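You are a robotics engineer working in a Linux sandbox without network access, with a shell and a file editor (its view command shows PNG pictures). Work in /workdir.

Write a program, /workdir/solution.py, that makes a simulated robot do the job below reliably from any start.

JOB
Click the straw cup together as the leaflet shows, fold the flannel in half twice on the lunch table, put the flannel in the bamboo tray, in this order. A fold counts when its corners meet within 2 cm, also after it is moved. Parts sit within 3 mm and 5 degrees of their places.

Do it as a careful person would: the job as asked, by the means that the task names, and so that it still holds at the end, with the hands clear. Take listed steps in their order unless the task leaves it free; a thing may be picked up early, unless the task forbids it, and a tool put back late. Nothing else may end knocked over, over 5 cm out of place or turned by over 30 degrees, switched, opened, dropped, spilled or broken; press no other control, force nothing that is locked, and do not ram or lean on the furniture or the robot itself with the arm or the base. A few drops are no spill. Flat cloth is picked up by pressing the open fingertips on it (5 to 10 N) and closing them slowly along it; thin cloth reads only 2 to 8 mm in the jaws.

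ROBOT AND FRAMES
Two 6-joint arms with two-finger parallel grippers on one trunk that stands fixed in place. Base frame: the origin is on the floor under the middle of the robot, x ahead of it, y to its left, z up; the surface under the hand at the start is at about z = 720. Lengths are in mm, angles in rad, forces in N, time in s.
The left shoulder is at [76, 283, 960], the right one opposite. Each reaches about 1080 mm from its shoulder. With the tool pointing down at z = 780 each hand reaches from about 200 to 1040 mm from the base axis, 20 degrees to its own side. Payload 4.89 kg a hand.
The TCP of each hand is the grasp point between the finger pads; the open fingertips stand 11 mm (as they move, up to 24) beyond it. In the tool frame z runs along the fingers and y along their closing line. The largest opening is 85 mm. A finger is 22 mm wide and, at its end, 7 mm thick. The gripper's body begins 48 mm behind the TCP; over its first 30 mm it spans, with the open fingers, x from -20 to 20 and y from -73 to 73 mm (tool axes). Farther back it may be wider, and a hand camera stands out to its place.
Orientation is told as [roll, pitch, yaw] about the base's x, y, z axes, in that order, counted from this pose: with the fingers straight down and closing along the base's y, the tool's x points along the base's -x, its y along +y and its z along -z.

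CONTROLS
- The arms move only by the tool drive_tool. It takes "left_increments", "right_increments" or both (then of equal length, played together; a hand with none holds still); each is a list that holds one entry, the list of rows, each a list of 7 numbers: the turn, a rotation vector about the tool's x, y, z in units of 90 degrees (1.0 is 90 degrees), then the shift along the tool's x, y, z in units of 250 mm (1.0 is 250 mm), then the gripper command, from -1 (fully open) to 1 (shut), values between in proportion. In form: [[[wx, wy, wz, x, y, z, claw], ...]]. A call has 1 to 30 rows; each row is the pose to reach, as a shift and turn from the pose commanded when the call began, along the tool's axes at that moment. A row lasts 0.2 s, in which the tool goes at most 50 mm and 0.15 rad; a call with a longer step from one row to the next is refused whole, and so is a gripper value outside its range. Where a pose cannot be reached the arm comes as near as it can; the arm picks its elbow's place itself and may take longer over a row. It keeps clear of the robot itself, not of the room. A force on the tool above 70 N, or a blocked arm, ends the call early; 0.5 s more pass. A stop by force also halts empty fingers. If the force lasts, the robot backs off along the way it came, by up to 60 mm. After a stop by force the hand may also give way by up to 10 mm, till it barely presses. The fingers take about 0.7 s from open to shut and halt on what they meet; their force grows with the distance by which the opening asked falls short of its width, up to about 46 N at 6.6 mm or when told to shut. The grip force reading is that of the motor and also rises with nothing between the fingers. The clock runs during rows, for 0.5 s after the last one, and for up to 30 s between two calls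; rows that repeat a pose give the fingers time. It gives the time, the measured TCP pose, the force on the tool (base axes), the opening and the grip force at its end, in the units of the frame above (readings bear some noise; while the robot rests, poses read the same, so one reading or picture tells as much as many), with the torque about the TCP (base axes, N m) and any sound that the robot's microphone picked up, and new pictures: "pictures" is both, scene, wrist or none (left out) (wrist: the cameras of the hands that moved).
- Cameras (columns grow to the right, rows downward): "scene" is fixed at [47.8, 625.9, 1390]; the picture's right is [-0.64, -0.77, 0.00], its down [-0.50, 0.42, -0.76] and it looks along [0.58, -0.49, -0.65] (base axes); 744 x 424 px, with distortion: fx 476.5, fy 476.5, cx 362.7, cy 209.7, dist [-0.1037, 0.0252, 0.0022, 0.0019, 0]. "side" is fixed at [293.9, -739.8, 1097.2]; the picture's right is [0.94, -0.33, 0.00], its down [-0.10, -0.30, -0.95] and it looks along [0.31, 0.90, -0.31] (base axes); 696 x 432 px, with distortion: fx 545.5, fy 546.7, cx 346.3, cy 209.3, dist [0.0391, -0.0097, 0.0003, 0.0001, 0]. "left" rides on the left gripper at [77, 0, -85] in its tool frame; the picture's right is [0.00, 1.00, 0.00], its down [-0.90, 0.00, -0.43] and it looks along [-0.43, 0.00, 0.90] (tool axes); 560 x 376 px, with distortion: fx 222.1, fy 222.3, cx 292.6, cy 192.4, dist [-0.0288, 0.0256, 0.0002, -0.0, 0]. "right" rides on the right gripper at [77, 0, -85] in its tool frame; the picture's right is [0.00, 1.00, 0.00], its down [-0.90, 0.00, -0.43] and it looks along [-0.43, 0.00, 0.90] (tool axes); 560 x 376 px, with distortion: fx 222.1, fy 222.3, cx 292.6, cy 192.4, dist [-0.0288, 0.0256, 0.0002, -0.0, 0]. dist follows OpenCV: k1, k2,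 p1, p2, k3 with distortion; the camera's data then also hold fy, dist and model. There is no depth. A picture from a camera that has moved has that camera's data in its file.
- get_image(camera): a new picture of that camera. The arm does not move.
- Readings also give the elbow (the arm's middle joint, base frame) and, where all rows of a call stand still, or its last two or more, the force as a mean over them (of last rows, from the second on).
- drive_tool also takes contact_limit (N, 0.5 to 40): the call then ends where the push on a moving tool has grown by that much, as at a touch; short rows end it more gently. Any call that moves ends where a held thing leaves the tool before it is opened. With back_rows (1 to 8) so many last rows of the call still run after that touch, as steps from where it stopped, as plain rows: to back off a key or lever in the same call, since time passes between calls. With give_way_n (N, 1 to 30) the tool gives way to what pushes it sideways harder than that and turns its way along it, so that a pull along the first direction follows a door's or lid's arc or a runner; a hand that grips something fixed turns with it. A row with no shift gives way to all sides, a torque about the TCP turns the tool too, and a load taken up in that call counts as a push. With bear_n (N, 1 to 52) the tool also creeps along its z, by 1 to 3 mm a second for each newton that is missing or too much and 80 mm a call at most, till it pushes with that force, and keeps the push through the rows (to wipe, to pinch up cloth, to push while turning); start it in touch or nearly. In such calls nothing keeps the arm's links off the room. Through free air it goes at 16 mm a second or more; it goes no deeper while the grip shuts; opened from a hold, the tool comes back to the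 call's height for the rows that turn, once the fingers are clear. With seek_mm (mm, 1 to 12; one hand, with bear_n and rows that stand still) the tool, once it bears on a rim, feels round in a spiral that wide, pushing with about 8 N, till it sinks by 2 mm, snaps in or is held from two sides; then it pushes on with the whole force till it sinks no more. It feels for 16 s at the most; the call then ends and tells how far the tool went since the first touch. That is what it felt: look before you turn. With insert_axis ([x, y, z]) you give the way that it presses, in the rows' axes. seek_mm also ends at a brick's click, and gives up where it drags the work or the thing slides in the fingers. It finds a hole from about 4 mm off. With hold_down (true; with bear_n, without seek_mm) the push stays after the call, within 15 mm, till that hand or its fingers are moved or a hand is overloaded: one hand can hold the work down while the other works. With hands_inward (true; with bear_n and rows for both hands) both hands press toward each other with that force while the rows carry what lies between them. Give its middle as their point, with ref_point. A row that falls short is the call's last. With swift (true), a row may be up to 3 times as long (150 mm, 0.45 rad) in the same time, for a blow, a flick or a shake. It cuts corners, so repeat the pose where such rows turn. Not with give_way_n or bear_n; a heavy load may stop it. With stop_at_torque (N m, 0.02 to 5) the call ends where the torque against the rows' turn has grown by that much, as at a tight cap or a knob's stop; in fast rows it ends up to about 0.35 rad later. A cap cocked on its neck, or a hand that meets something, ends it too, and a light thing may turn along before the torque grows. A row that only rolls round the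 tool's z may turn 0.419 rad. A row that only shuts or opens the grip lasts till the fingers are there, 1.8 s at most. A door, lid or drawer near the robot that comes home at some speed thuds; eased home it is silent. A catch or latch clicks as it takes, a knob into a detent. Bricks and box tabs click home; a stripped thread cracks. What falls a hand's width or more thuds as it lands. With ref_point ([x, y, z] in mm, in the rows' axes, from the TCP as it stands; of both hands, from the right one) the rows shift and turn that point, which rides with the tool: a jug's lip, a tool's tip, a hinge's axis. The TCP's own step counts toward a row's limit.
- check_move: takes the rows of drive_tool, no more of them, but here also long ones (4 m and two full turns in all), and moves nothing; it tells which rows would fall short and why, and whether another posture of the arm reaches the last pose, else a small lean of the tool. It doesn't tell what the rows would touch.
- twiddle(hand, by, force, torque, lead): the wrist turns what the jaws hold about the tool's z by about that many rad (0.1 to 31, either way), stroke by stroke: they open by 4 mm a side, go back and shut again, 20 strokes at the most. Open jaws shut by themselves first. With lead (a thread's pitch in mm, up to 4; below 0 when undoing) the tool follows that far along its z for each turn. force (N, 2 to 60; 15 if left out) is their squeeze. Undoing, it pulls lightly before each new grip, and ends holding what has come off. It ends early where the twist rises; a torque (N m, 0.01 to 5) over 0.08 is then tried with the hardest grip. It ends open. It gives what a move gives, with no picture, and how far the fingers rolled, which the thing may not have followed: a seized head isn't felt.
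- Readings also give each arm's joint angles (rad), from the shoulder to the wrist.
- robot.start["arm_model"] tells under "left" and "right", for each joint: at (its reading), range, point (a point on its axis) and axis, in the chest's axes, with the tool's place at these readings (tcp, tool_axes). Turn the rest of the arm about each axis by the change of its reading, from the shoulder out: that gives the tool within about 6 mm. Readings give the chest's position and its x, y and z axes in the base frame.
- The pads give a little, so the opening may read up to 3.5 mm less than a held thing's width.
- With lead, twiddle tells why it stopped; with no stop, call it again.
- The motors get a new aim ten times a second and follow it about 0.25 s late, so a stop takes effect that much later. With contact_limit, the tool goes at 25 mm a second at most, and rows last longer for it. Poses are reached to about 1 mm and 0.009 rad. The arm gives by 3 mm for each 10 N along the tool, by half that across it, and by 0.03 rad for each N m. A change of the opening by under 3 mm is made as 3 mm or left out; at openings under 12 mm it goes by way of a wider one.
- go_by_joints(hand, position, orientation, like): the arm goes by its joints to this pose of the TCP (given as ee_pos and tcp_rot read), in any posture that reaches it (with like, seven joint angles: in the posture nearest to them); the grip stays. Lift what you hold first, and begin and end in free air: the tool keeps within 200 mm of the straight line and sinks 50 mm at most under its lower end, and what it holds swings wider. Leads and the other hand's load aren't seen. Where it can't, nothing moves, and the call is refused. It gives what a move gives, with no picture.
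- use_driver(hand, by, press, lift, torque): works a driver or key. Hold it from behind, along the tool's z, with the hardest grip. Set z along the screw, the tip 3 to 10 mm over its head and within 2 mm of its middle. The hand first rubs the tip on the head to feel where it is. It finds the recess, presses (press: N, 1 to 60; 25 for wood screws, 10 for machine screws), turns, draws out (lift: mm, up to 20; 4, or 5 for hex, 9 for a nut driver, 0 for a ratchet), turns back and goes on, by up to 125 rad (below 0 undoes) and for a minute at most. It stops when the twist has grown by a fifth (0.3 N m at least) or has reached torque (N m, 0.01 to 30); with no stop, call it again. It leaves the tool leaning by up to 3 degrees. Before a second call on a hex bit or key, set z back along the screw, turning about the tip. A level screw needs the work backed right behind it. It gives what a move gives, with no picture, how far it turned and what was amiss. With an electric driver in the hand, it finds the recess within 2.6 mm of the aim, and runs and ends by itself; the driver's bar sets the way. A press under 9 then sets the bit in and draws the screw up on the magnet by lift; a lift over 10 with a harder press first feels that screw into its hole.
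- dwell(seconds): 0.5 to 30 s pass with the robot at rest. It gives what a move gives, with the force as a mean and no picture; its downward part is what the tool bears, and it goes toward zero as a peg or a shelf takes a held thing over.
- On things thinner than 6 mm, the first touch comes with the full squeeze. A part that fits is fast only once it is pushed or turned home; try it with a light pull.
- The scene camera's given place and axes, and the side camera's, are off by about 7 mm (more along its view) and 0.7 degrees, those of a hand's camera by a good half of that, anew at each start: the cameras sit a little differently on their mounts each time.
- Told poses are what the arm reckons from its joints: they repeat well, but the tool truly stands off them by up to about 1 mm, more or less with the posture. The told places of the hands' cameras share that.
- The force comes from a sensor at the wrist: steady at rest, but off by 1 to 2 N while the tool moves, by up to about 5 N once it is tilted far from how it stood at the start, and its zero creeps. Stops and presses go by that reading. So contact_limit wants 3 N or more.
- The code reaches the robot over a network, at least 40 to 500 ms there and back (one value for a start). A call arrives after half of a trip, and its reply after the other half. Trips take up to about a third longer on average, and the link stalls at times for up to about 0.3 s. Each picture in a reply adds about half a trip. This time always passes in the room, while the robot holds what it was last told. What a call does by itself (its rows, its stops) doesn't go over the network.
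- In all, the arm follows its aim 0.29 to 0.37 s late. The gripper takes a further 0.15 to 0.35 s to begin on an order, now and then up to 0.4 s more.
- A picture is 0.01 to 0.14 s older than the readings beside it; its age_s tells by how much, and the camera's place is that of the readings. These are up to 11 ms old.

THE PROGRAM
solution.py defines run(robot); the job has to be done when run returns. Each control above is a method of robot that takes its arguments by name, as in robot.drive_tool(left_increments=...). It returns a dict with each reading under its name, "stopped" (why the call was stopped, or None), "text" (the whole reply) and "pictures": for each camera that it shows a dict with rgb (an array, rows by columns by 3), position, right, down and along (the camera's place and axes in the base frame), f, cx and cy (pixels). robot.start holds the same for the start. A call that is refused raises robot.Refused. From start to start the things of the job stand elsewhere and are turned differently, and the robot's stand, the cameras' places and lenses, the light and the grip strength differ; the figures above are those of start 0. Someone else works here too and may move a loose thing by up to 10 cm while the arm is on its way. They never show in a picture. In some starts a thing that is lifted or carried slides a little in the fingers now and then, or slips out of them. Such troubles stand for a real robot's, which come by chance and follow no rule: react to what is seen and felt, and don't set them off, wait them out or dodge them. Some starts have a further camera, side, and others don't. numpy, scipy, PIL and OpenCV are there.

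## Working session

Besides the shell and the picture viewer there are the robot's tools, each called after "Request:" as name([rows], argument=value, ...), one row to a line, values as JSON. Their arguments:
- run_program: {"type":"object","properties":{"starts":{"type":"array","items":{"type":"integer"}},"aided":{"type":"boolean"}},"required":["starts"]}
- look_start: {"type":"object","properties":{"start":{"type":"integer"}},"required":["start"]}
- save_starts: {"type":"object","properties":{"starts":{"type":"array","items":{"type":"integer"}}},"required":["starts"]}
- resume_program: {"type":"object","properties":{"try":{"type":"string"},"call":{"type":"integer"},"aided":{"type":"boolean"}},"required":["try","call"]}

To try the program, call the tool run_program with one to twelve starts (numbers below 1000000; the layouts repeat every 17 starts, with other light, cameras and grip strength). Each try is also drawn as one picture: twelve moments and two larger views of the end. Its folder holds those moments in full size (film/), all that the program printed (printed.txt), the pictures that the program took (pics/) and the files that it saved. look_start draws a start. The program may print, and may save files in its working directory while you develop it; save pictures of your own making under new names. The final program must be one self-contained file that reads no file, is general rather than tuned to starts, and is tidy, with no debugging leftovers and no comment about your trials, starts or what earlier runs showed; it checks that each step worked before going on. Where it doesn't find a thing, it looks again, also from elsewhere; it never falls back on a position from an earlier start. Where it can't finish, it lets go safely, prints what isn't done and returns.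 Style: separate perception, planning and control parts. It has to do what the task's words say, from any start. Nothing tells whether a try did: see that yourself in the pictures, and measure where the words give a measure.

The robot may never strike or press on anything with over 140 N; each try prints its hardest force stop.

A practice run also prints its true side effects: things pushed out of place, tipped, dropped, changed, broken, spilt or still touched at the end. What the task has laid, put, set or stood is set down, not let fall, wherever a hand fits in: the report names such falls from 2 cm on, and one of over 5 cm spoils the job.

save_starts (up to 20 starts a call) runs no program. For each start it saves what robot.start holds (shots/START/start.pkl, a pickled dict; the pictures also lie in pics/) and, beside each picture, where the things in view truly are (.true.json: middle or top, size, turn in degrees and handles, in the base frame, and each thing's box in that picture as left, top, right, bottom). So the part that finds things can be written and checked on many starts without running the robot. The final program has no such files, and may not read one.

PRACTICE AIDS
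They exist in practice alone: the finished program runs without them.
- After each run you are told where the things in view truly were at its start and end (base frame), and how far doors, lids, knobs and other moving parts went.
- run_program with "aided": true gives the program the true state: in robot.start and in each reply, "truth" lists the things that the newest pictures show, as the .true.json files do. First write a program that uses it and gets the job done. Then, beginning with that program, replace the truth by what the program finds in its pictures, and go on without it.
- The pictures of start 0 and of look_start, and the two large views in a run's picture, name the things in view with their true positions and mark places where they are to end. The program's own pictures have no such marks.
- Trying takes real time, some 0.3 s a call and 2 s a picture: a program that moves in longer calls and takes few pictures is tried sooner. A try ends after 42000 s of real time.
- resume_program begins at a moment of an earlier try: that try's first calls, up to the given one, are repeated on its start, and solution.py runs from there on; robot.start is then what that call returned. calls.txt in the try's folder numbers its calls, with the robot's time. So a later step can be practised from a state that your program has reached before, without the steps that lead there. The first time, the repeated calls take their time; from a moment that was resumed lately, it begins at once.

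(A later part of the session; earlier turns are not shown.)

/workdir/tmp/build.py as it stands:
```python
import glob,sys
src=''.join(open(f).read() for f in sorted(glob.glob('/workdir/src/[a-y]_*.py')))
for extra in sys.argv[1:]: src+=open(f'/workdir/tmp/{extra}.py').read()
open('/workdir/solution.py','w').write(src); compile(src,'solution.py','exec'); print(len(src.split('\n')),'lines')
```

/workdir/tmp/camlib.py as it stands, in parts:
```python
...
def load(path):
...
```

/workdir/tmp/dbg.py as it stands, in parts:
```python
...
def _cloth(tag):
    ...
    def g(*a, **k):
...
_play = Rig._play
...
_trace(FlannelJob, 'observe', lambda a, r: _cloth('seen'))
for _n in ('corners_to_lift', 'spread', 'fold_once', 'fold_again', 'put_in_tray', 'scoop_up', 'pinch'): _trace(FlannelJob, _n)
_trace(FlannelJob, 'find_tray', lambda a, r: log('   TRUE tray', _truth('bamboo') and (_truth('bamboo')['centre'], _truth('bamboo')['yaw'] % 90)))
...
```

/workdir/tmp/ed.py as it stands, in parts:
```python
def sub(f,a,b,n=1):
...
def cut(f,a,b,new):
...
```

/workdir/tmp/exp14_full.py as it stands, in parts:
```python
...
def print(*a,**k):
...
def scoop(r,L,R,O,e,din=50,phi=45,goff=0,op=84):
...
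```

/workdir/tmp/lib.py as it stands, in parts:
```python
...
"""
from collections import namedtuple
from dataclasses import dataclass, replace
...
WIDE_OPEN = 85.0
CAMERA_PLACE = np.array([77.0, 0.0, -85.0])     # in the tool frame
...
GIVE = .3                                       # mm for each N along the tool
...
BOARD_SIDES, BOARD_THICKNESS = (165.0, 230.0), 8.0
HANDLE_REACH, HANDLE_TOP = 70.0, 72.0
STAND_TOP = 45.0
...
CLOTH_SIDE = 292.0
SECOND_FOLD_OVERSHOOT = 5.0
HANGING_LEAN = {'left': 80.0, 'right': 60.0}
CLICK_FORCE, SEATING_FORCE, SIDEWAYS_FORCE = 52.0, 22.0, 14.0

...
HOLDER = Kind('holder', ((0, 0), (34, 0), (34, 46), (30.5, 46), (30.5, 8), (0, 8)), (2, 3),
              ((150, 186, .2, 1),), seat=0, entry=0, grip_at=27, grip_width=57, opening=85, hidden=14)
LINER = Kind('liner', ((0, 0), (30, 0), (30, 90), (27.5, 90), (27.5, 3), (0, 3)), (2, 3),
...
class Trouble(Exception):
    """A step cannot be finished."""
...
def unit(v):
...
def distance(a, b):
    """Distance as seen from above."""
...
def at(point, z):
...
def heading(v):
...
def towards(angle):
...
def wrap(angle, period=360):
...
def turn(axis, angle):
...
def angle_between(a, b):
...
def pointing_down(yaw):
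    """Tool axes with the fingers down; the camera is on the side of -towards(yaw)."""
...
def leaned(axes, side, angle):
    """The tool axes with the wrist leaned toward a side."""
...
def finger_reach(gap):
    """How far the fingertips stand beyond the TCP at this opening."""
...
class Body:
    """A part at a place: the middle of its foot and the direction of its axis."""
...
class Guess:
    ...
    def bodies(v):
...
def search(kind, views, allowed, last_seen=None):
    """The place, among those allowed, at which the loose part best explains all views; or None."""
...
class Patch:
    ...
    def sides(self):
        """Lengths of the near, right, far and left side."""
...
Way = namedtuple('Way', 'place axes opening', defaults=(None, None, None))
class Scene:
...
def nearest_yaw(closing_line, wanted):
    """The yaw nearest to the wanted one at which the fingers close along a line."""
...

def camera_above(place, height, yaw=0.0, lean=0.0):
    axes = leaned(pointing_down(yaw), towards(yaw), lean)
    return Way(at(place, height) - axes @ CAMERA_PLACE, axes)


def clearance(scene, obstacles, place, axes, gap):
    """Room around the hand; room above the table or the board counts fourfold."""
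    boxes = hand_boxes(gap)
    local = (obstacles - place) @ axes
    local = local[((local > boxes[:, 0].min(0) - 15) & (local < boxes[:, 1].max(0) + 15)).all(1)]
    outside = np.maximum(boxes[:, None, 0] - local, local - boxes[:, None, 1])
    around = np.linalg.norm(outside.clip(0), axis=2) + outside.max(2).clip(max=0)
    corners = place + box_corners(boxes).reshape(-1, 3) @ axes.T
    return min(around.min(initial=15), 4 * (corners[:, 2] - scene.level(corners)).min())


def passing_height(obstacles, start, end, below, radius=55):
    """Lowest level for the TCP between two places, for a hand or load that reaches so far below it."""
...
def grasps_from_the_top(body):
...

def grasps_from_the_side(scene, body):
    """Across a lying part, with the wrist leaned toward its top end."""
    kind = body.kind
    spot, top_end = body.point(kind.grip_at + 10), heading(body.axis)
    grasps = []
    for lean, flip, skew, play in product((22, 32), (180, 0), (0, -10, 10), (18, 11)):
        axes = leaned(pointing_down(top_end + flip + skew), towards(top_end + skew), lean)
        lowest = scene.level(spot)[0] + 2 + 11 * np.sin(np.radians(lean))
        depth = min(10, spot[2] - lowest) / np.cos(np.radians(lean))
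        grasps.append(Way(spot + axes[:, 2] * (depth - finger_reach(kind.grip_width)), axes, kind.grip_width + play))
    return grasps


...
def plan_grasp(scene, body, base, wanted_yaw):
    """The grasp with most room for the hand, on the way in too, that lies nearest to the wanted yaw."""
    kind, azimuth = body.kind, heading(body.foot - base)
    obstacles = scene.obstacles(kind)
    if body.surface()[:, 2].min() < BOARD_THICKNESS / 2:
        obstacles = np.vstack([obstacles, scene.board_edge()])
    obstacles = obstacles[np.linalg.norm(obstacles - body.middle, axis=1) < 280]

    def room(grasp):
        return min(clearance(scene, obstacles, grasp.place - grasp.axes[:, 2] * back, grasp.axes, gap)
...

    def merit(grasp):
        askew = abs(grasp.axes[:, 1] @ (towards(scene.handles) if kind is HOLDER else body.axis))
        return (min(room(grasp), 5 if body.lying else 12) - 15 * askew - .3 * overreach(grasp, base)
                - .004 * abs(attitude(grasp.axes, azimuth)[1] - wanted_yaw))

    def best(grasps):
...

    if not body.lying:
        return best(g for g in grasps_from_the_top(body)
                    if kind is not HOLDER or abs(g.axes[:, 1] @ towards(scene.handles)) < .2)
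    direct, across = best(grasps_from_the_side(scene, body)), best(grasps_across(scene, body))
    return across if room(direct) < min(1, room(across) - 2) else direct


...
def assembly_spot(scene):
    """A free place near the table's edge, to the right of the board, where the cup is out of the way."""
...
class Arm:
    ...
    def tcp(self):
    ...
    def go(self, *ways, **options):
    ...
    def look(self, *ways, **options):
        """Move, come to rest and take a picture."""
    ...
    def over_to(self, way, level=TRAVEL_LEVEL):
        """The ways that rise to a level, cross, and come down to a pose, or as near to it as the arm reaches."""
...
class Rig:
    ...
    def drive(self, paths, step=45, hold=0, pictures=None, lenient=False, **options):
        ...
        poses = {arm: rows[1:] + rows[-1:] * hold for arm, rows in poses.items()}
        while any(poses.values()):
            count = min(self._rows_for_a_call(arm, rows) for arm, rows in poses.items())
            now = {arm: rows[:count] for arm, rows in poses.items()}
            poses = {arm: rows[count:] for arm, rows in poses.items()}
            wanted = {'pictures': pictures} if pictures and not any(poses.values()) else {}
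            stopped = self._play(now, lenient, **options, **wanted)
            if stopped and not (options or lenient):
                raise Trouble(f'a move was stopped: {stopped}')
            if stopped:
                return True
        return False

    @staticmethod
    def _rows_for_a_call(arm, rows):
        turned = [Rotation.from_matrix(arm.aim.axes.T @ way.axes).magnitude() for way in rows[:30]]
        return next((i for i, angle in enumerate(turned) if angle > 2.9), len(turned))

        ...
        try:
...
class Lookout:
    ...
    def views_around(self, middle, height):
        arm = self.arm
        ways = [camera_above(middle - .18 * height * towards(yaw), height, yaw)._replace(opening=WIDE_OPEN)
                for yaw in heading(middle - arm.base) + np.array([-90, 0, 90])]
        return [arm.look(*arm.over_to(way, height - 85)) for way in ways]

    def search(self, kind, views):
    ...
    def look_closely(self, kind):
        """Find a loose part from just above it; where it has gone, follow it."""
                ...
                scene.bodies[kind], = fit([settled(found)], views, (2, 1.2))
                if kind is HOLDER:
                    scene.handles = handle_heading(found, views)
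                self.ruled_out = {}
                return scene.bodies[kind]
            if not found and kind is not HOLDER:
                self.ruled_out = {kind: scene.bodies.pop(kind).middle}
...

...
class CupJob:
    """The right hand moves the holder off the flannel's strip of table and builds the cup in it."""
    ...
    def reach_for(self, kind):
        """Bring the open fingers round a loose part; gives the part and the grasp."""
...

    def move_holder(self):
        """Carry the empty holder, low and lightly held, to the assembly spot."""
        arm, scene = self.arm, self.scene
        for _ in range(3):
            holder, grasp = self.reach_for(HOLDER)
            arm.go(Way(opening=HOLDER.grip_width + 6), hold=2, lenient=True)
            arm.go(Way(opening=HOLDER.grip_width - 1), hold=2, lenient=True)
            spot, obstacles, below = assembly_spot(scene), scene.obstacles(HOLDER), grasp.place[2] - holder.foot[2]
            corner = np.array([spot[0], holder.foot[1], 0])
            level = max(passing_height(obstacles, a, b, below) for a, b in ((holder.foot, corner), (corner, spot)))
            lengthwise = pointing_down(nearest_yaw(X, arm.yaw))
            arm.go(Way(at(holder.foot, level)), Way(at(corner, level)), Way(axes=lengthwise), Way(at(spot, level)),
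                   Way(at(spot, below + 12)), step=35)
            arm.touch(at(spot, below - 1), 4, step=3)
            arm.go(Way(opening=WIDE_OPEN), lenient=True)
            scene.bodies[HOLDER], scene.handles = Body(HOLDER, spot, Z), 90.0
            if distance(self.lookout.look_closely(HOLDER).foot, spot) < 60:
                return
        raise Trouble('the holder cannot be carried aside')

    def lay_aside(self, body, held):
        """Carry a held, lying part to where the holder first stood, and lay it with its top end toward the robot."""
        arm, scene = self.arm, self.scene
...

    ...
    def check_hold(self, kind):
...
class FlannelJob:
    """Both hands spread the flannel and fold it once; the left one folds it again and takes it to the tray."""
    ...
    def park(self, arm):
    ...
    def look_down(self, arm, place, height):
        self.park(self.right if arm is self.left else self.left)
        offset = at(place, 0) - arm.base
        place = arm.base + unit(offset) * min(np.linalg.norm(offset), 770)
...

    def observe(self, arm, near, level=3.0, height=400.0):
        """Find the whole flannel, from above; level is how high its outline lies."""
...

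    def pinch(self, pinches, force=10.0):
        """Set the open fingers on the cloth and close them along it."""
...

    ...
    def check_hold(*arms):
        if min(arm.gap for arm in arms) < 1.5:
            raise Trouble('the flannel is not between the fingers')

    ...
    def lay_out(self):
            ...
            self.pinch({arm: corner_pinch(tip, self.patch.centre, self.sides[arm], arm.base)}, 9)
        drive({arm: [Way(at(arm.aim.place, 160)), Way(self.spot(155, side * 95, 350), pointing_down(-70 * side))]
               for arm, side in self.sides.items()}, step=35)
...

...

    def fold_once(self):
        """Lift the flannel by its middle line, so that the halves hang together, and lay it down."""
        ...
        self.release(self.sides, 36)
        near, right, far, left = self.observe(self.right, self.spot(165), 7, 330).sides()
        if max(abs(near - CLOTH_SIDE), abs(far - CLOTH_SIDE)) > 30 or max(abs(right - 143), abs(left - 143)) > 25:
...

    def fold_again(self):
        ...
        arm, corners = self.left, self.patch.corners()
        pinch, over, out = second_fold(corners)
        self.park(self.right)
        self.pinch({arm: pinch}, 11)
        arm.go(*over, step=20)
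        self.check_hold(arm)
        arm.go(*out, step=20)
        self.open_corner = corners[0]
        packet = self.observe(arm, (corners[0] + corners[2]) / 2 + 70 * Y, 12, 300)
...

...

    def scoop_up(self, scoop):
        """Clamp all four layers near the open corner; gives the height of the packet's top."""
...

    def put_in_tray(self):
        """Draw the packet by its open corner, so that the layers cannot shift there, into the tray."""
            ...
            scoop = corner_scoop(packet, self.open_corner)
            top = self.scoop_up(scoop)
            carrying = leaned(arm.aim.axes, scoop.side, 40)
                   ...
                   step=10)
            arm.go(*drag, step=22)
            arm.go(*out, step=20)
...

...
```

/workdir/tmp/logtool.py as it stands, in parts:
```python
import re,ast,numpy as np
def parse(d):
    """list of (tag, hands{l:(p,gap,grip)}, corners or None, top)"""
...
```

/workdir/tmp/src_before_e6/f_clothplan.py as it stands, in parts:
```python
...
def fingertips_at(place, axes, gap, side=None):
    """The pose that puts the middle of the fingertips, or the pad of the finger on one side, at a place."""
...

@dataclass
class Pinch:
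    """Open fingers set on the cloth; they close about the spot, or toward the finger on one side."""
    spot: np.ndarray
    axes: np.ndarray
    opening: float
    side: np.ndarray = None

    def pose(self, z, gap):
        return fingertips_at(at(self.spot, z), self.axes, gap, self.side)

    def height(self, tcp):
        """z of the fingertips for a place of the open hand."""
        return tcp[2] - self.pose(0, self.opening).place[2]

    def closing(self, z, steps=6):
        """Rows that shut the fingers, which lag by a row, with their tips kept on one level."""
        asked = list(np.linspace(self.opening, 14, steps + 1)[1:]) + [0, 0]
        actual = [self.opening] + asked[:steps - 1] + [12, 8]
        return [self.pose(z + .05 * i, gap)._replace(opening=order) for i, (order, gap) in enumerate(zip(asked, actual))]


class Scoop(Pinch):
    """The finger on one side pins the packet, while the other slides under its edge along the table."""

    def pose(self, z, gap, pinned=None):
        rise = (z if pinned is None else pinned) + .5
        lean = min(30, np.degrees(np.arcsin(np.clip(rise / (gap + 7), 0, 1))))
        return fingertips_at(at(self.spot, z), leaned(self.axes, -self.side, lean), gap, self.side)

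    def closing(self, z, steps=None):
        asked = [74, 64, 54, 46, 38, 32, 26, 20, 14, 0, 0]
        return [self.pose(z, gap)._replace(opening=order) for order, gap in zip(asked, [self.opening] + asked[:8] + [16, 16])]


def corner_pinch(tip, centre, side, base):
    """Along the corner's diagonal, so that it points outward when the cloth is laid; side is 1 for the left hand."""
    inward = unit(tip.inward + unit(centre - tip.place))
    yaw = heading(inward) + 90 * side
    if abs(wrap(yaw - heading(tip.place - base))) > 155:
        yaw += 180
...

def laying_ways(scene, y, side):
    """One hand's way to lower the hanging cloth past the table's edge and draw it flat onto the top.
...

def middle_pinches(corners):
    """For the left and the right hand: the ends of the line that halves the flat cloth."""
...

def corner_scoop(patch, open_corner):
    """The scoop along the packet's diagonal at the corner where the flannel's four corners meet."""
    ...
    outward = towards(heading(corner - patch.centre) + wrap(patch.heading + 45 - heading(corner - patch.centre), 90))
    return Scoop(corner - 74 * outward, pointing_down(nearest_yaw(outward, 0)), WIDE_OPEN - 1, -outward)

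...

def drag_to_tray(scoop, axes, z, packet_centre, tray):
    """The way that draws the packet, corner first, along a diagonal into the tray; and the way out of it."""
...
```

View /tmp/m.png

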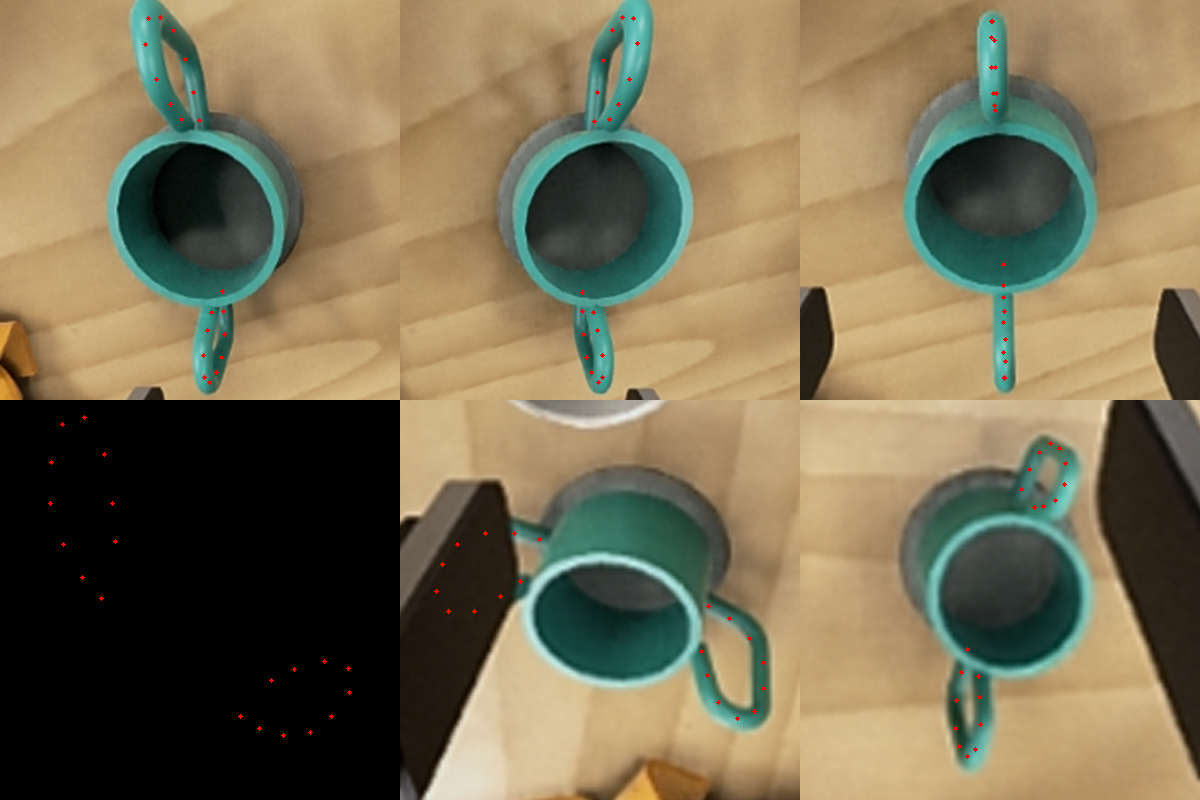

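```bash
cd /workdir; cp -r src src_018; cat tmp/ed.py; cat > tmp/e9.py <<'E'
from ed import *
A,C,P,F,G,H,I='a_head c_parts e_plan f_clothplan g_control h_cup i_flannel'.split()
sub(A,"HANDLE_REACH, HANDLE_TOP = 70.0, 72.0","HANDLE_MIDDLE, HANDLE_TOP = 55.0, 72.0")
sub(A,"grip_at=27, grip_width=57, opening=85, hidden=14)","grip_at=44, grip_width=6, opening=44, hidden=14)")
sub(A,"""SECOND_FOLD_OVERSHOOT = 5.0
HANGING_LEAN = {'left': 80.0, 'right': 60.0}
""","""FLAP = 53.0                                     # cloth that is taken between the fingers for a fold
FIRST_FOLD_SKEW = 13.0                          # makes up for the outer layer's longer way round the second fold
FIRST_FOLD_OVERSHOOT, SECOND_FOLD_OVERSHOOT = 3.0, 5.0
FIRST_FOLD_LEAN, FIRST_INSET = 45.0, 30.0
""")
sub(P,'''def grasps_from_the_side(scene, body):''','''def by_the_handle(place, yaw):
    """The pose for the handle that points along the yaw, with the holder's foot at a place under the camera."""
    lift = HOLDER.grip_at + finger_reach(HOLDER.grip_width)
    return Way(place + HANDLE_MIDDLE * towards(yaw) + lift * Z, pointing_down(yaw))


def grasps_from_the_side(scene, body):''')
sub(P,'''        askew = abs(grasp.axes[:, 1] @ (towards(scene.handles) if kind is HOLDER else body.axis))
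''','''        askew = abs(grasp.axes[:, 1] @ body.axis)
''')
sub(P,'''    if not body.lying:
        return best(g for g in grasps_from_the_top(body)
                    if kind is not HOLDER or abs(g.axes[:, 1] @ towards(scene.handles)) < .2)
''','''    if kind is HOLDER:
        return best(by_the_handle(body.foot, scene.handles + flip)._replace(opening=kind.opening) for flip in (0, 180))
    if not body.lying:
        return best(grasps_from_the_top(body))
''')
sub(P,'''def clearance(scene,''','''def camera_on(place, height, base):
    """The pose that shows a place clear of the fingers, from as nearly above as the arm reaches."""
    eye = at(base + unit(at(place, 0) - base) * min(distance(place, base), 750), height)
    ray = at(place, 0) - eye
    axes = turn(np.cross(-Z, ray), angle_between(-Z, ray)) @ leaned(pointing_down(0), X, 8)
    return Way(eye - axes @ CAMERA_PLACE, axes, WIDE_OPEN)


def clearance(scene,''')
cut(P,'def camera_above(','def camera_on(','''def camera_above(place, height, yaw):
    return Way(at(place, height) - pointing_down(yaw) @ CAMERA_PLACE, pointing_down(yaw), WIDE_OPEN)


''')
sub(H,"height, yaw)._replace(opening=WIDE_OPEN)\n","height, yaw)\n")
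cut(H,'    def move_holder(self):','    def lay_aside(','''    def move_holder(self):
        """Carry the empty holder by a handle to the assembly spot."""
        arm, scene = self.arm, self.scene
        for _ in range(3):
            holder, _ = self.reach_for(HOLDER)
            arm.go(Way(opening=0), hold=1, lenient=True)
            self.check_hold(HOLDER)
            spot, obstacles = assembly_spot(scene), scene.obstacles(HOLDER)
            corner = np.array([spot[0], holder.foot[1], 0])
            level = max(passing_height(obstacles, a, b, 0) for a, b in ((holder.foot, corner), (corner, spot)))
            yaws = np.linspace(arm.yaw, nearest_yaw(X, arm.yaw), 5)
            arm.go(by_the_handle(at(holder.foot, level), yaws[0]), *(by_the_handle(at(corner, level), y) for y in yaws),
                   by_the_handle(at(spot, level), yaws[-1]), by_the_handle(at(spot, 12), yaws[-1]), step=30)
            self.check_hold(HOLDER)
            arm.touch(by_the_handle(at(spot, -2), yaws[-1]).place, 4, step=3)
            arm.go(Way(opening=HOLDER.opening), lenient=True)
            scene.bodies[HOLDER], scene.handles = Body(HOLDER, spot, Z), 90.0
            if distance(self.lookout.look_closely(HOLDER).foot, spot) < 60:
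                return
        raise Trouble('the holder cannot be carried aside')

''')
# control: go on after a "left the tool" stop
cut(G,'        while any(poses.values()):','    @staticmethod\n    def _rows_for','''        while any(poses.values()):
            count = min(self._rows_for_a_call(arm, rows) for arm, rows in poses.items())
            wanted = {'pictures': pictures} if pictures and all(len(rows) == count for rows in poses.values()) else {}
            stopped = self._play({arm: rows[:count] for arm, rows in poses.items()}, lenient, **options, **wanted)
            loosened = re.search(r'row (\\d+).*left the tool', str(stopped))
            if loosened:        # whether the hold is lost is told by the opening, after the move
                return self.drive({arm: rows[max(int(loosened[1]) - 1, 0):] for arm, rows in poses.items()},
                                  step, 0, pictures, lenient, **options)
            if stopped and not (options or lenient):
                raise Trouble(f'a move was stopped: {stopped}')
            if stopped:
                return True
            poses = {arm: rows[count:] for arm, rows in poses.items()}
        return False

''')
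sub(A,"from collections import","import re\nfrom collections import")

cut(F,'@dataclass\nclass Pinch','def laying_ways','''@dataclass
class Pinch:
    """Open fingers for the cloth: the inner one at a spot, the outer one toward the cloth's edge.

    The inner finger goes a share of the way as they close. With half, they gather a pleat;
    with none, it pins the cloth while the outer one slides under the edge and turns it up.
    """
    spot: np.ndarray
    outward: np.ndarray
    yaw: float
    opening: float
    thickness: float    # by how much the inner finger is likely to stand higher
    share: float = 0.0
    most: float = .5

    def leaning(self, place, lean, gap):
        """The hand with the inner fingertip at a place and the wrist leaned outward."""
        return fingertips_at(place, leaned(pointing_down(self.yaw), self.outward, lean), gap, -self.outward)

    def pose(self, inner, outer, gap):
        """The hand with its fingertips at these heights, as far as a moderate lean allows."""
        lean = np.degrees(np.arcsin(np.clip((inner - outer) / (gap + 7), -.5, self.most)))
        return self.leaning(at(self.spot + self.share * (self.opening - gap) * self.outward, inner), lean, gap)

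    def closing(self, inner, outer):
        """Rows that shut the fingers, which lag by a row, with their tips kept at these heights."""
        asked = [self.opening] * 2 + list(np.arange(self.opening - 7, 13, -7)) + [0, 0]
        actual = [self.opening] + asked[:-2] + [12]
        return [self.pose(inner + .03 * i, outer + .03 * i, gap)._replace(opening=order)
                for i, (order, gap) in enumerate(zip(asked, actual))]

    def opening_up(self, place, lean, gap, opening):
        """Rows that open the fingers with the inner one kept at a place."""
        asked = list(np.linspace(gap + 4, opening, 5)) + [opening] * 2
        return [self.leaning(place + .05 * i * Z, lean, actual)._replace(opening=order)
                for i, (order, actual) in enumerate(zip(asked, [gap] + asked))]


def corner_pinch(tip, centre, side, base):
    """Along the corner's diagonal, so that it points outward when the cloth is laid; side is 1 for the left hand."""
    inward = unit(tip.inward + unit(centre - tip.place))
    yaw = heading(inward) + 90 * side
    if abs(wrap(yaw - heading(tip.place - base))) > 155:
        yaw += 180
    return Pinch(tip.place + 72 * inward, -inward, yaw, 60, thickness=4, share=.5)


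''')
cut(F,'def middle_pinches','def corner_scoop','''def fold_over(pinch, end, lean):
    """The way that carries a turned-up edge over till the inner finger is above end, and the way out of the cloth."""
    level, over = 10 + pinch.thickness, []
    for t in np.linspace(0, 1, 9)[1:]:
        place = pinch.spot + (end - pinch.spot) * (1 - np.cos(np.pi * t)) / 2
        over.append(pinch.leaning(at(place, 30 + (level - 30) * t + 53 * np.sin(np.pi * t)),
                                  7 - (7 + lean) * min(1, 1.3 * t), 10))
    out = pinch.opening_up(at(end, level), -lean, 10, 75)
    return over, out + [pinch.leaning(at(end - away * pinch.outward, level + rise), -lean, 75)
                        for away, rise in ((29, 10), (73, 30), (73, 100))]


def first_fold(corners, side):
    """For the left (1) or the right hand (-1): the pinch at the far hem, and its ways onto the near hem and out."""
    near_left, near_right, far_right, far_left = corners
    near, far = (near_left, far_left) if side > 0 else (near_right, far_right)
    leftward = unit(near_left - near_right)
    outward, inset = np.cross(leftward, Z), -side * FIRST_INSET * leftward
    pinch = Pinch(far - FLAP * outward + inset, outward, nearest_yaw(outward, -90 * side), 60, thickness=5)
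    end = near + (FLAP - FIRST_FOLD_OVERSHOOT) * outward + inset + FIRST_FOLD_SKEW * leftward
    return (pinch, *fold_over(pinch, end, FIRST_FOLD_LEAN))


def second_fold(corners):
    """The pinch at the strip's right end, and its ways onto the left end and out."""
    near_left, near_right, _, _ = corners
    leftward = unit(near_left - near_right)
    inset = 50 * np.cross(leftward, Z)
    pinch = Pinch(near_right + FLAP * leftward + inset, -leftward, nearest_yaw(leftward, 0), 60, thickness=11)
    return (pinch, *fold_over(pinch, near_left - (FLAP - SECOND_FOLD_OVERSHOOT) * leftward + inset, 60))


''')
sub(F,"    return Scoop(corner - 74 * outward, pointing_down(nearest_yaw(outward, 0)), WIDE_OPEN - 1, -outward)",
 "    return Pinch(corner - 74 * outward, outward, nearest_yaw(outward, 0), WIDE_OPEN - 1, thickness=18)")
s=open('/workdir/src/f_clothplan.py').read(); s=s[:s.index('def drag_to_tray')]+'''def drag_to_tray(scoop, z, packet_centre, tray):
    """The way that draws the packet, corner first, along a diagonal into the tray; the way out; the corner's place."""
    start, facing = at(scoop.spot, 0), heading(scoop.outward)
    course = heading(tray.centre - packet_centre)
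    arrival = course + wrap(tray.heading + 45 - course, 90)
    end = at(tray.centre, 0) + turn(Z, arrival - facing) @ (start - packet_centre)
    lead = distance(start, end) / 2.5
    knots = np.array([start, start + lead * towards((course + facing) / 2), end - lead * towards(arrival), end])
    drag = []
    for t in np.linspace(0, 1, 11)[1:]:
        place = np.array([(1 - t) ** 3, 3 * (1 - t) ** 2 * t, 3 * (1 - t) * t ** 2, t ** 3]) @ knots
        spin = wrap(arrival - facing) * min(1, 1.25 * t)
        turned = replace(scoop, outward=towards(facing + spin), yaw=scoop.yaw + spin)
        drag.append(turned.leaning(at(place, z + (35 if t < .85 else 25)), CARRYING_LEAN, 16))
    drag.append(turned.leaning(at(end, z + 9), CARRYING_LEAN, 16))
    out = turned.opening_up(at(end, z + 9), CARRYING_LEAN, 12, 70) + [turned.leaning(at(end, z + 60), CARRYING_LEAN, 70)]
    return drag, out, end + 74 * towards(arrival)


'''; open('/workdir/src/f_clothplan.py','w').write(s)
sub(A,"FIRST_FOLD_LEAN,","CARRYING_LEAN = -10.0\nFIRST_FOLD_LEAN,")

cut(I,'        offset = at(place, 0) - arm.base','    def observe(','''        return arm.look(*arm.over_to(camera_on(place, height, arm.base), 150))

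''')
cut(I,'    def pinch(self','    @staticmethod','''    def feel_heights(self, arm, pinch):
        """Touch down with one fingertip after the other; gives the heights of the inner and the outer one."""
        def touch(inner, outer):
            start = pinch.pose(inner, outer, pinch.opening)
            arm.go(start, step=10)
            if not arm.touch(start.place - 35 * Z, 3.5, step=3):
                raise Trouble('the fingers met nothing where the flannel should be')
            return np.array([inner, outer]) + arm.tcp[2] - start.place[2]

        inner, _ = touch(pinch.thickness + 14, 22)
        _, outer = touch(inner + 14, min(inner - pinch.thickness, 5) + 6)
        return inner, outer

    def pinch(self, pinches, force=10.0):
        """Set the open fingers on the cloth and close them along it; gives the height of the cloth's top."""
        drive = self.rig.drive
        drive({arm: arm.over_to(p.pose(p.thickness + 30, 38, p.opening)._replace(opening=p.opening), 130)
               for arm, p in pinches.items()})
        heights = {arm: self.feel_heights(arm, p) for arm, p in pinches.items()}
        drive({arm: pinches[arm].closing(inner - GIVE * force - PIN, outer - GIVE * force)
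               for arm, (inner, outer) in heights.items()}, hold=1, lenient=True)
        drive({arm: [Way(arm.aim.place + 15 * Z)] for arm in pinches}, step=10)
        self.check_hold(*pinches)
        return max(inner for inner, _ in heights.values())

''')
sub(A,"CARRYING_LEAN = -10.0\n","CARRYING_LEAN, PIN = -10.0, .7\n")
sub(I,"arms) < 1.5:","arms) < .6:")
sub(I,"drive({arm: [Way(at(arm.aim.place, 160)), Way(self.spot(155","drive({arm: [Way(at(arm.aim.place, 160), pointing_down(arm.yaw)),\n                     Way(self.spot(155")
cut(I,'    def fold_once(self):','        near, right, far, left =','''    def turn_over(self, plans):
        """Take up an edge and carry it over onto the opposite one; a plan is a pinch, the way over and the way out."""
        pinches, over, out = ({arm: plan[i] for arm, plan in plans.items()} for i in range(3))
        self.pinch(pinches)
        self.rig.drive(over, step=20)
        self.check_hold(*plans)
        self.rig.drive(out, step=20)

    def fold_once(self):
        """Both hands carry the far hem over onto the near one."""
        corners = self.patch.corners()
        self.turn_over({arm: first_fold(corners, side) for arm, side in self.sides.items()})
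''')
cut(I,'        pinch, over, out = second_fold(corners)','        self.open_corner = corners[0]','''        self.park(self.right)
        self.turn_over({arm: second_fold(corners)})
''')
cut(I,'    def scoop_up(self','    def put_in_tray','')
cut(I,'            top = self.scoop_up(scoop)','            arm.go(*drag','''            top = self.pinch({arm: scoop}) - 1.5
            drag, out, self.open_corner = drag_to_tray(scoop, top, packet.centre, tray)
            arm.go(scoop.leaning(at(scoop.spot, top + 25), CARRYING_LEAN, 16), step=10)
''')
sub(I,"def observe(self, arm, near, level=3.0, height=400.0)","def observe(self, arm, near, level=3.0, height=420.0)")
E
cd tmp; python3 e9.py; cd ..; sed -i "s/'scoop_up', 'pinch')/'feel_heights', 'pinch')/" tmp/dbg.py; cat tmp/mock.py | head -70
```

```text
def sub(f,a,b,n=1):
    f='/workdir/'+f; s=open(f).read(); assert s.count(a)>=1,(f,a); assert n is None or s.count(a)==n,(f,a,s.count(a)); open(f,'w').write(s.replace(a,b))
def cut(f,a,b,new):
    f='/workdir/'+f; s=open(f).read(); i=s.index(a); j=s.index(b,i+1) if b else len(s); open(f,'w').write(s[:i]+new+s[j:])
import sys,pickle,json,os,types
sys.path.insert(0,'/workdir'); os.chdir('/tmp'); 
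if os.path.exists('log.txt'): os.remove('log.txt')
import solution as S, numpy as np
from solution import *
s=int(sys.argv[1]); T=json.load(open(f'/workdir/shots/{s}/pics/000_scene.true.json')); T=T if isinstance(T,list) else T.get('things',T)
for c in('right','left'):
    U=json.load(open(f'/workdir/shots/{s}/pics/000_{c}.true.json')); T+=U if isinstance(U,list) else U.get('things',U)
tr=lambda n:next(t for t in T if n in t['name'])
W={}
for k in (HOLDER,)+PARTS:
    t=tr(S._TN[k.name]); ax=turn(towards(t['yaw']+90 if t['tilt']>50 else 90),t['tilt'])@Z; W[k]=Body(k,np.array(t['centre'])-720*Z-ax*(36 if k is HOLDER else k.height/2),ax)
class Robot:
    class Refused(Exception): pass
    def __init__(r):
        r.start=pickle.load(open(f'/workdir/shots/{s}/start.pkl','rb')); r.d=dict(r.start); r.t=0; r.held=None; r.calls=0; r.pics=0
        r.P={h:(np.array(r.d[h+'_ee_pos']),pointing_down(0)) for h in('left','right')}
    def check_move(r,**k): return {'text':'every row is in reach'}
    def drive_tool(r,left_increments=None,right_increments=None,contact_limit=None,pictures=None,**k):
        stop=None; r.calls+=1; r.pics+=bool(pictures)
        for h,rows in(('left',left_increments),('right',right_increments)):
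            if rows is None: continue
            rows=np.array(rows[0]); assert 1<=len(rows)<=30; p,R=r.P[h]; q0,R0=p,R
            for w in rows:
                q=p+R@w[3:6]*250; Q=R@Rotation.from_rotvec(w[:3]*np.pi/2).as_matrix()
                assert np.linalg.norm(q-q0)<=50 and Rotation.from_matrix(R0.T@Q).magnitude()<=.15,(np.linalg.norm(q-q0),Rotation.from_matrix(R0.T@Q).magnitude()); q0,R0=q,Q
            g=(1-rows[-1,6])*42.5; fn=[f.function for f in __import__('inspect').stack()]
            if contact_limit and 'tap_for_hole' not in fn and 'reach_for' not in fn and contact_limit!=5: stop='touch'; q=q+Z*(24 if 'gauge_table' in fn else 9)*(contact_limit!=3)
            if h=='right' and 'fold' not in fn:
                if r.held is None and g<57:
                    for kk,b in W.items():
                        if distance(b.point(kk.grip_at+5),q)<22 and q[2]-720<b.point(kk.grip_at)[2]+32 and g<kk.grip_width and kk not in SC[0].in_cup and (kk is not HOLDER or 'move_holder' in fn): r.held=b.seen_from(q-720*Z,Q)
                if r.held:
                    W[r.held.kind]=r.held.carried(q-720*Z,Q)
                    if g>r.held.kind.grip_width+1: r.held=None
                    else: g=r.held.kind.grip_width
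            elif g<1: g=5
            r.P[h]=q,Q; r.d[h+'_ee_pos']=q.round(1).tolist(); r.d[h+'_tcp_rot']=Rotation.from_matrix(Q@pointing_down(0)).as_euler('xyz').tolist(); r.d[h+'_finger_gap']=round(g,1); n=len(rows)
        r.t+=.2*n+.8; r.d.update(stopped=stop,text='',time_s=round(r.t,1),pictures={'left':0,'right':0},heard='snap' if 'press' in fn else ''); return dict(r.d)
S.View=lambda shot,cam,th,tcp,ax,gap: types.SimpleNamespace(tcp=tcp,tool_axes=ax)
S.search=lambda k,v,al,last=None: W[k]
S.fit=lambda G,v,reaches=None,calibrate=False:[W[g.body.kind] for g in G]
S.agreement=lambda *a:.8; S.fit_in_hand=lambda h,v:h
S.handle_heading=lambda h,v: tr('holder')['yaw'] if h.foot[1]>O[1]-300 else 90
O=np.array(tr('lunch')['top']); S.find_table_edge=lambda v:O[0]-405
def rect(c,y,sd): return Rectangle(np.array(c,float),y,np.array([c+a*sd[0]/2*towards(y)+b*sd[1]/2*towards(y+90) for a,b in((1,1),(-1,1),(-1,-1),(1,-1))]))
S.find_rectangle=lambda v,sd,n,sp: rect(at(tr('bamboo')['centre'],18),tr('bamboo')['yaw']%90,sd) if sd[0]==sd[1] else rect(at(tr('board')['centre'],8),(tr('board')['yaw']+90)%180,sd)
def poly(C):
    C=np.array(C,float); B=np.vstack([a+np.outer(np.arange(0,1,1/distance(a,b)),b-a) for a,b in zip(C,np.roll(C,-1,0))]); return Patch(np.c_[B,0*B[:,0]],True)
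def ff(v,e,level=3):
    fn=[f.function for f in __import__('inspect').stack()]; o=O[:2]
    if 'put_in_tray' in fn:
        ff.n+=1
        if ff.n>1: return poly(rect(at(tr('bamboo')['centre'],0),tr('bamboo')['yaw'],(150,150)).corners[:,:2])
    if 'put_in_tray' in fn or 'fold_again' in fn: return poly(o+[[-305,105],[-305,-45],[-160,-45],[-160,105]])
    if 'fold_once' in fn: return poly(o+[[-305,105],[-305,-195],[-160,-195],[-160,105]])
    if 'corners_to_lift' in fn: return poly(o+[[-214,80],[-360,-50],[-280,-120],[-66,-136],[-80,-60]])
    if v.tool_axes is not None and ff.m==0: ff.m=1; return poly(o+[[-189,201],[-262,27],[-170,30],[21,126]])
    return poly(o+[[-301,84],[-265,-206],[13,-181],[-13,101]])
ff.n=ff.m=0; S.find_flannel=ff
SC=[]; _i=Scene.__init__
def i2(x): _i(x); SC.append(x)
Scene.__init__=i2
R=Robot(); S.run(R); print(s,'time',round(R.t),'calls',R.calls,'pics',R.pics,{k.name:W[k].foot.round().tolist() for k in (HOLDER,MOUTHPIECE,COVER)})Traceback (most recent call last):
  File "/workdir/tmp/e9.py", line 3, in <module>
    sub(A,"HANDLE_REACH, HANDLE_TOP = 70.0, 72.0","HANDLE_MIDDLE, HANDLE_TOP = 55.0, 72.0")
    ~~~^^^^^^^^^^^^^^^^^^^^^^^^^^^^^^^^^^^^^^^^^^^^^^^^^^^^^^^^^^^^^^^^^^^^^^^^^^^^^^^^^^^^
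  File "/workdir/tmp/ed.py", line 2, in sub
    f='/workdir/'+f; s=open(f).read(); assert s.count(a)>=1,(f,a); assert n is None or s.count(a)==n,(f,a,s.count(a)); open(f,'w').write(s.replace(a,b))
                       ~~~~^^^
FileNotFoundError: [Errno 2] No such file or directory: '/workdir/a_head'
```

```bash
cd /workdir; sed -i "s#^A,C,P,F,G,H,I=.*#A,C,P,F,G,H,I=['src/%s.py'%n for n in 'a_head c_parts e_plan f_clothplan g_control h_cup i_flannel'.split()]#; s/side), 60, thickness=5/side), 66, thickness=5/; s/0), 60, thickness=11/0), 66, thickness=11/" tmp/e9.py; cd tmp; python3 e9.py; cd ..
cat > tmp/nocup.py <<'E'
CupJob.assemble = lambda s: None
_to = FlannelJob.turn_over
def _to2(s, plans):
    pinches, over, out = ({arm: plan[i] for arm, plan in plans.items()} for i in range(3))
    def snap(tag):
        s.rig.drive({a: [Way()] for a in plans}, pictures='both'); _cloth(tag)
    s.pinch(pinches); snap('pinched')
    s.rig.drive(over, step=20); snap('over')
    s.check_hold(*plans)
    s.rig.drive(out, step=20)
FlannelJob.turn_over = _to2
E
sed -i "s/distance(b.point(kk.grip_at+5),q)<22/distance(b.point(kk.grip_at+5),q)<(60 if kk is HOLDER else 22)/" tmp/mock.py
python3 tmp/build.py dbg && python3 tmp/mock.py 3; grep -c . /tmp/log.txt; grep '!!' /tmp/log.txt | head; awk '/>> fold_once/{p=1} p' /tmp/log.txt | head -24 | cut -c1-140
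```

```text
1985 lines
3 time 445 calls 184 pics 53 {'holder': [545.0, -478.0, 7.0], 'mouthpiece': [545.0, -478.0, 120.0], 'cover': [545.0, -478.0, 90.0]}
362
>> fold_once
>> pinch .
   336.6 l n16 [820.1, 118.7, 53.5] > [820.1, 118.7, 53.5] y-83 l2 F[0.0, 0.0, 0.0] g66.0/0.0  
   336.6 r n16 [838.7, -103.8, 53.5] > [838.7, -103.8, 53.5] y97 l2 F[0.0, 0.0, 0.0] g66.0/0.2  
>> feel_heights left .
   337.8 l n2 [820.1, 118.7, 37.5] > [820.1, 118.7, 37.5] y-83 l2 F[0.0, 0.0, 0.0] g66.0/0.0  
   341.0 l n12 [820.1, 118.7, 2.5] > [820.1, 118.7, 11.5] y-83 l2 F[0.0, 0.0, 0.0] g66.0/0.0 3.5 touch 
   342.2 l n2 [823.4, 119.1, 18.0] > [823.4, 119.1, 18.0] y-83 l10 F[0.0, 0.0, 0.0] g66.0/0.0  
   345.4 l n12 [823.4, 119.1, -17.0] > [823.4, 119.1, -8.0] y-83 l10 F[0.0, 0.0, 0.0] g66.0/0.0 3.5 touch 
<< feel_heights  (-7.00, -32.01)
>> feel_heights right .
   346.6 r n2 [838.7, -103.8, 37.5] > [838.7, -103.8, 37.5] y97 l2 F[0.0, 0.0, 0.0] g66.0/0.2  
   349.8 r n12 [838.7, -103.8, 2.5] > [838.7, -103.8, 11.5] y97 l2 F[0.0, 0.0, 0.0] g66.0/0.2 3.5 touch 
   351.0 r n2 [842.0, -103.4, 18.0] > [842.0, -103.3, 18.0] y97 l10 F[0.0, 0.0, 0.0] g66.0/0.2  
   354.2 r n12 [842.0, -103.4, -17.0] > [842.0, -103.3, -8.0] y97 l10 F[0.0, 0.0, 0.0] g66.0/0.2 3.5 touch 
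<< feel_heights  (-7.00, -32.01)
   357.6 l n13 [805.2, 116.8, 7.4] > [805.2, 116.8, 7.4] y-83 l30 F[0.0, 0.0, 0.0] g5.0/0.0  
   357.6 r n13 [823.8, -105.6, 7.4] > [823.8, -105.7, 7.4] y97 l30 F[0.0, 0.0, 0.0] g5.0/0.2  
   358.8 l n2 [805.2, 116.8, 22.4] > [805.2, 116.8, 22.4] y-83 l30 F[0.0, 0.0, 0.0] g5.0/0.0  
   358.8 r n2 [823.8, -105.6, 22.4] > [823.8, -105.7, 22.4] y97 l30 F[0.0, 0.0, 0.0] g5.0/0.2  
<< pinch  -7.00
   363.4 l n19 [587.4, 121.6, 35.5] > [587.4, 121.6, 35.5] y-83 l45 F[0.0, 0.0, 0.0] g5.0/0.0  
   363.4 r n19 [616.0, -108.8, 35.5] > [616.0, -108.9, 35.5] y97 l45 F[0.0, 0.0, 0.0] g5.0/0.2  
   367.4 l n16 [544.4, 116.3, 151.7] > [544.4, 116.3, 151.7] y-83 l45 F[0.0, 0.0, 0.0] g75.0/0.0  
```

```bash
cd /workdir; python3 - <<'E'
import json,numpy as np
for s in range(17):
    T=[]
    for c in ('scene','right','left'):
        T+=json.load(open(f'shots/{s}/pics/000_{c}.true.json'))['things']
    g=lambda n: next((t for t in T if n in t['name']),None)
    O=np.array(g('lunch')['top'][:2]); l=g('leaflet'); b=g('board')
    if s==0: print(l)
    print(s,O,(l['centre'][:2]-O),l['size'],l['yaw'],l['tilt'],'board',b['centre'][:2]-O,b['yaw'],'tray',g('bamboo')['centre'][:2]-O)
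E
python3 tmp/mont.py /tmp/m.png 2 700 shots/0/pics/000_side.png shots/0/pics/000_scene.png
```

```text
{'name': 'straw cup leaflet', 'centre': [914.0, 163.0, 853.0], 'size': [420.0, 193.0, 265.0], 'yaw': -75.0, 'tilt': 0, 'foot_top_z': [720.0, 985.0], 'box': [173, 45, 365, 229]}
0 [750. 100.] [164.  63.] [420.0, 193.0, 265.0] -75.0 0 board [-152. -345.] -93.0 tray [-231.  321.]Traceback (most recent call last):
  File "<stdin>", line 9, in <module>
TypeError: 'NoneType' object is not subscriptable
```

View /tmp/m.png

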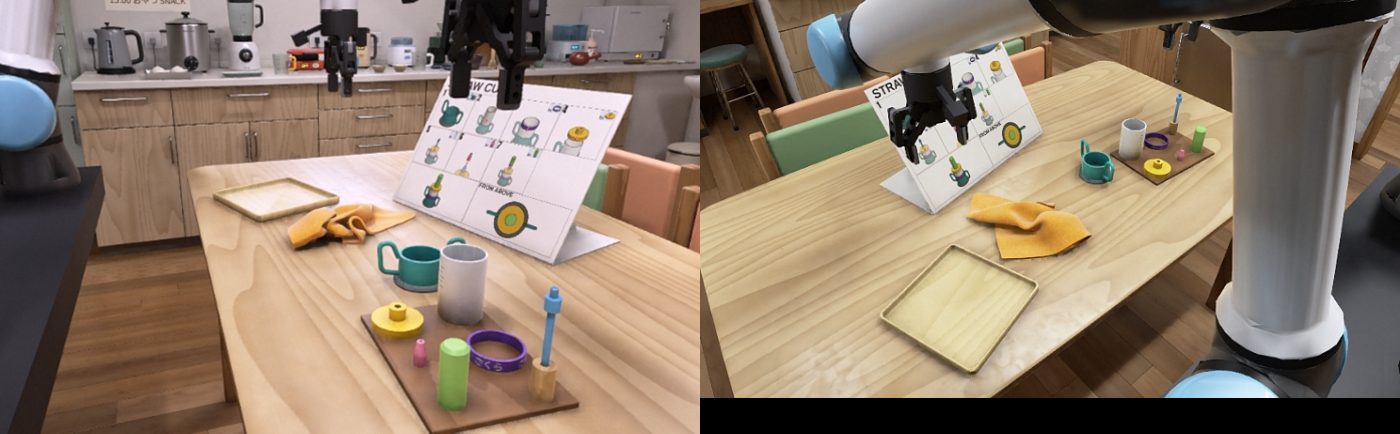

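```bash
cd /workdir; python3 tmp/build.py dbg nocup
```

```text
1996 lines
```

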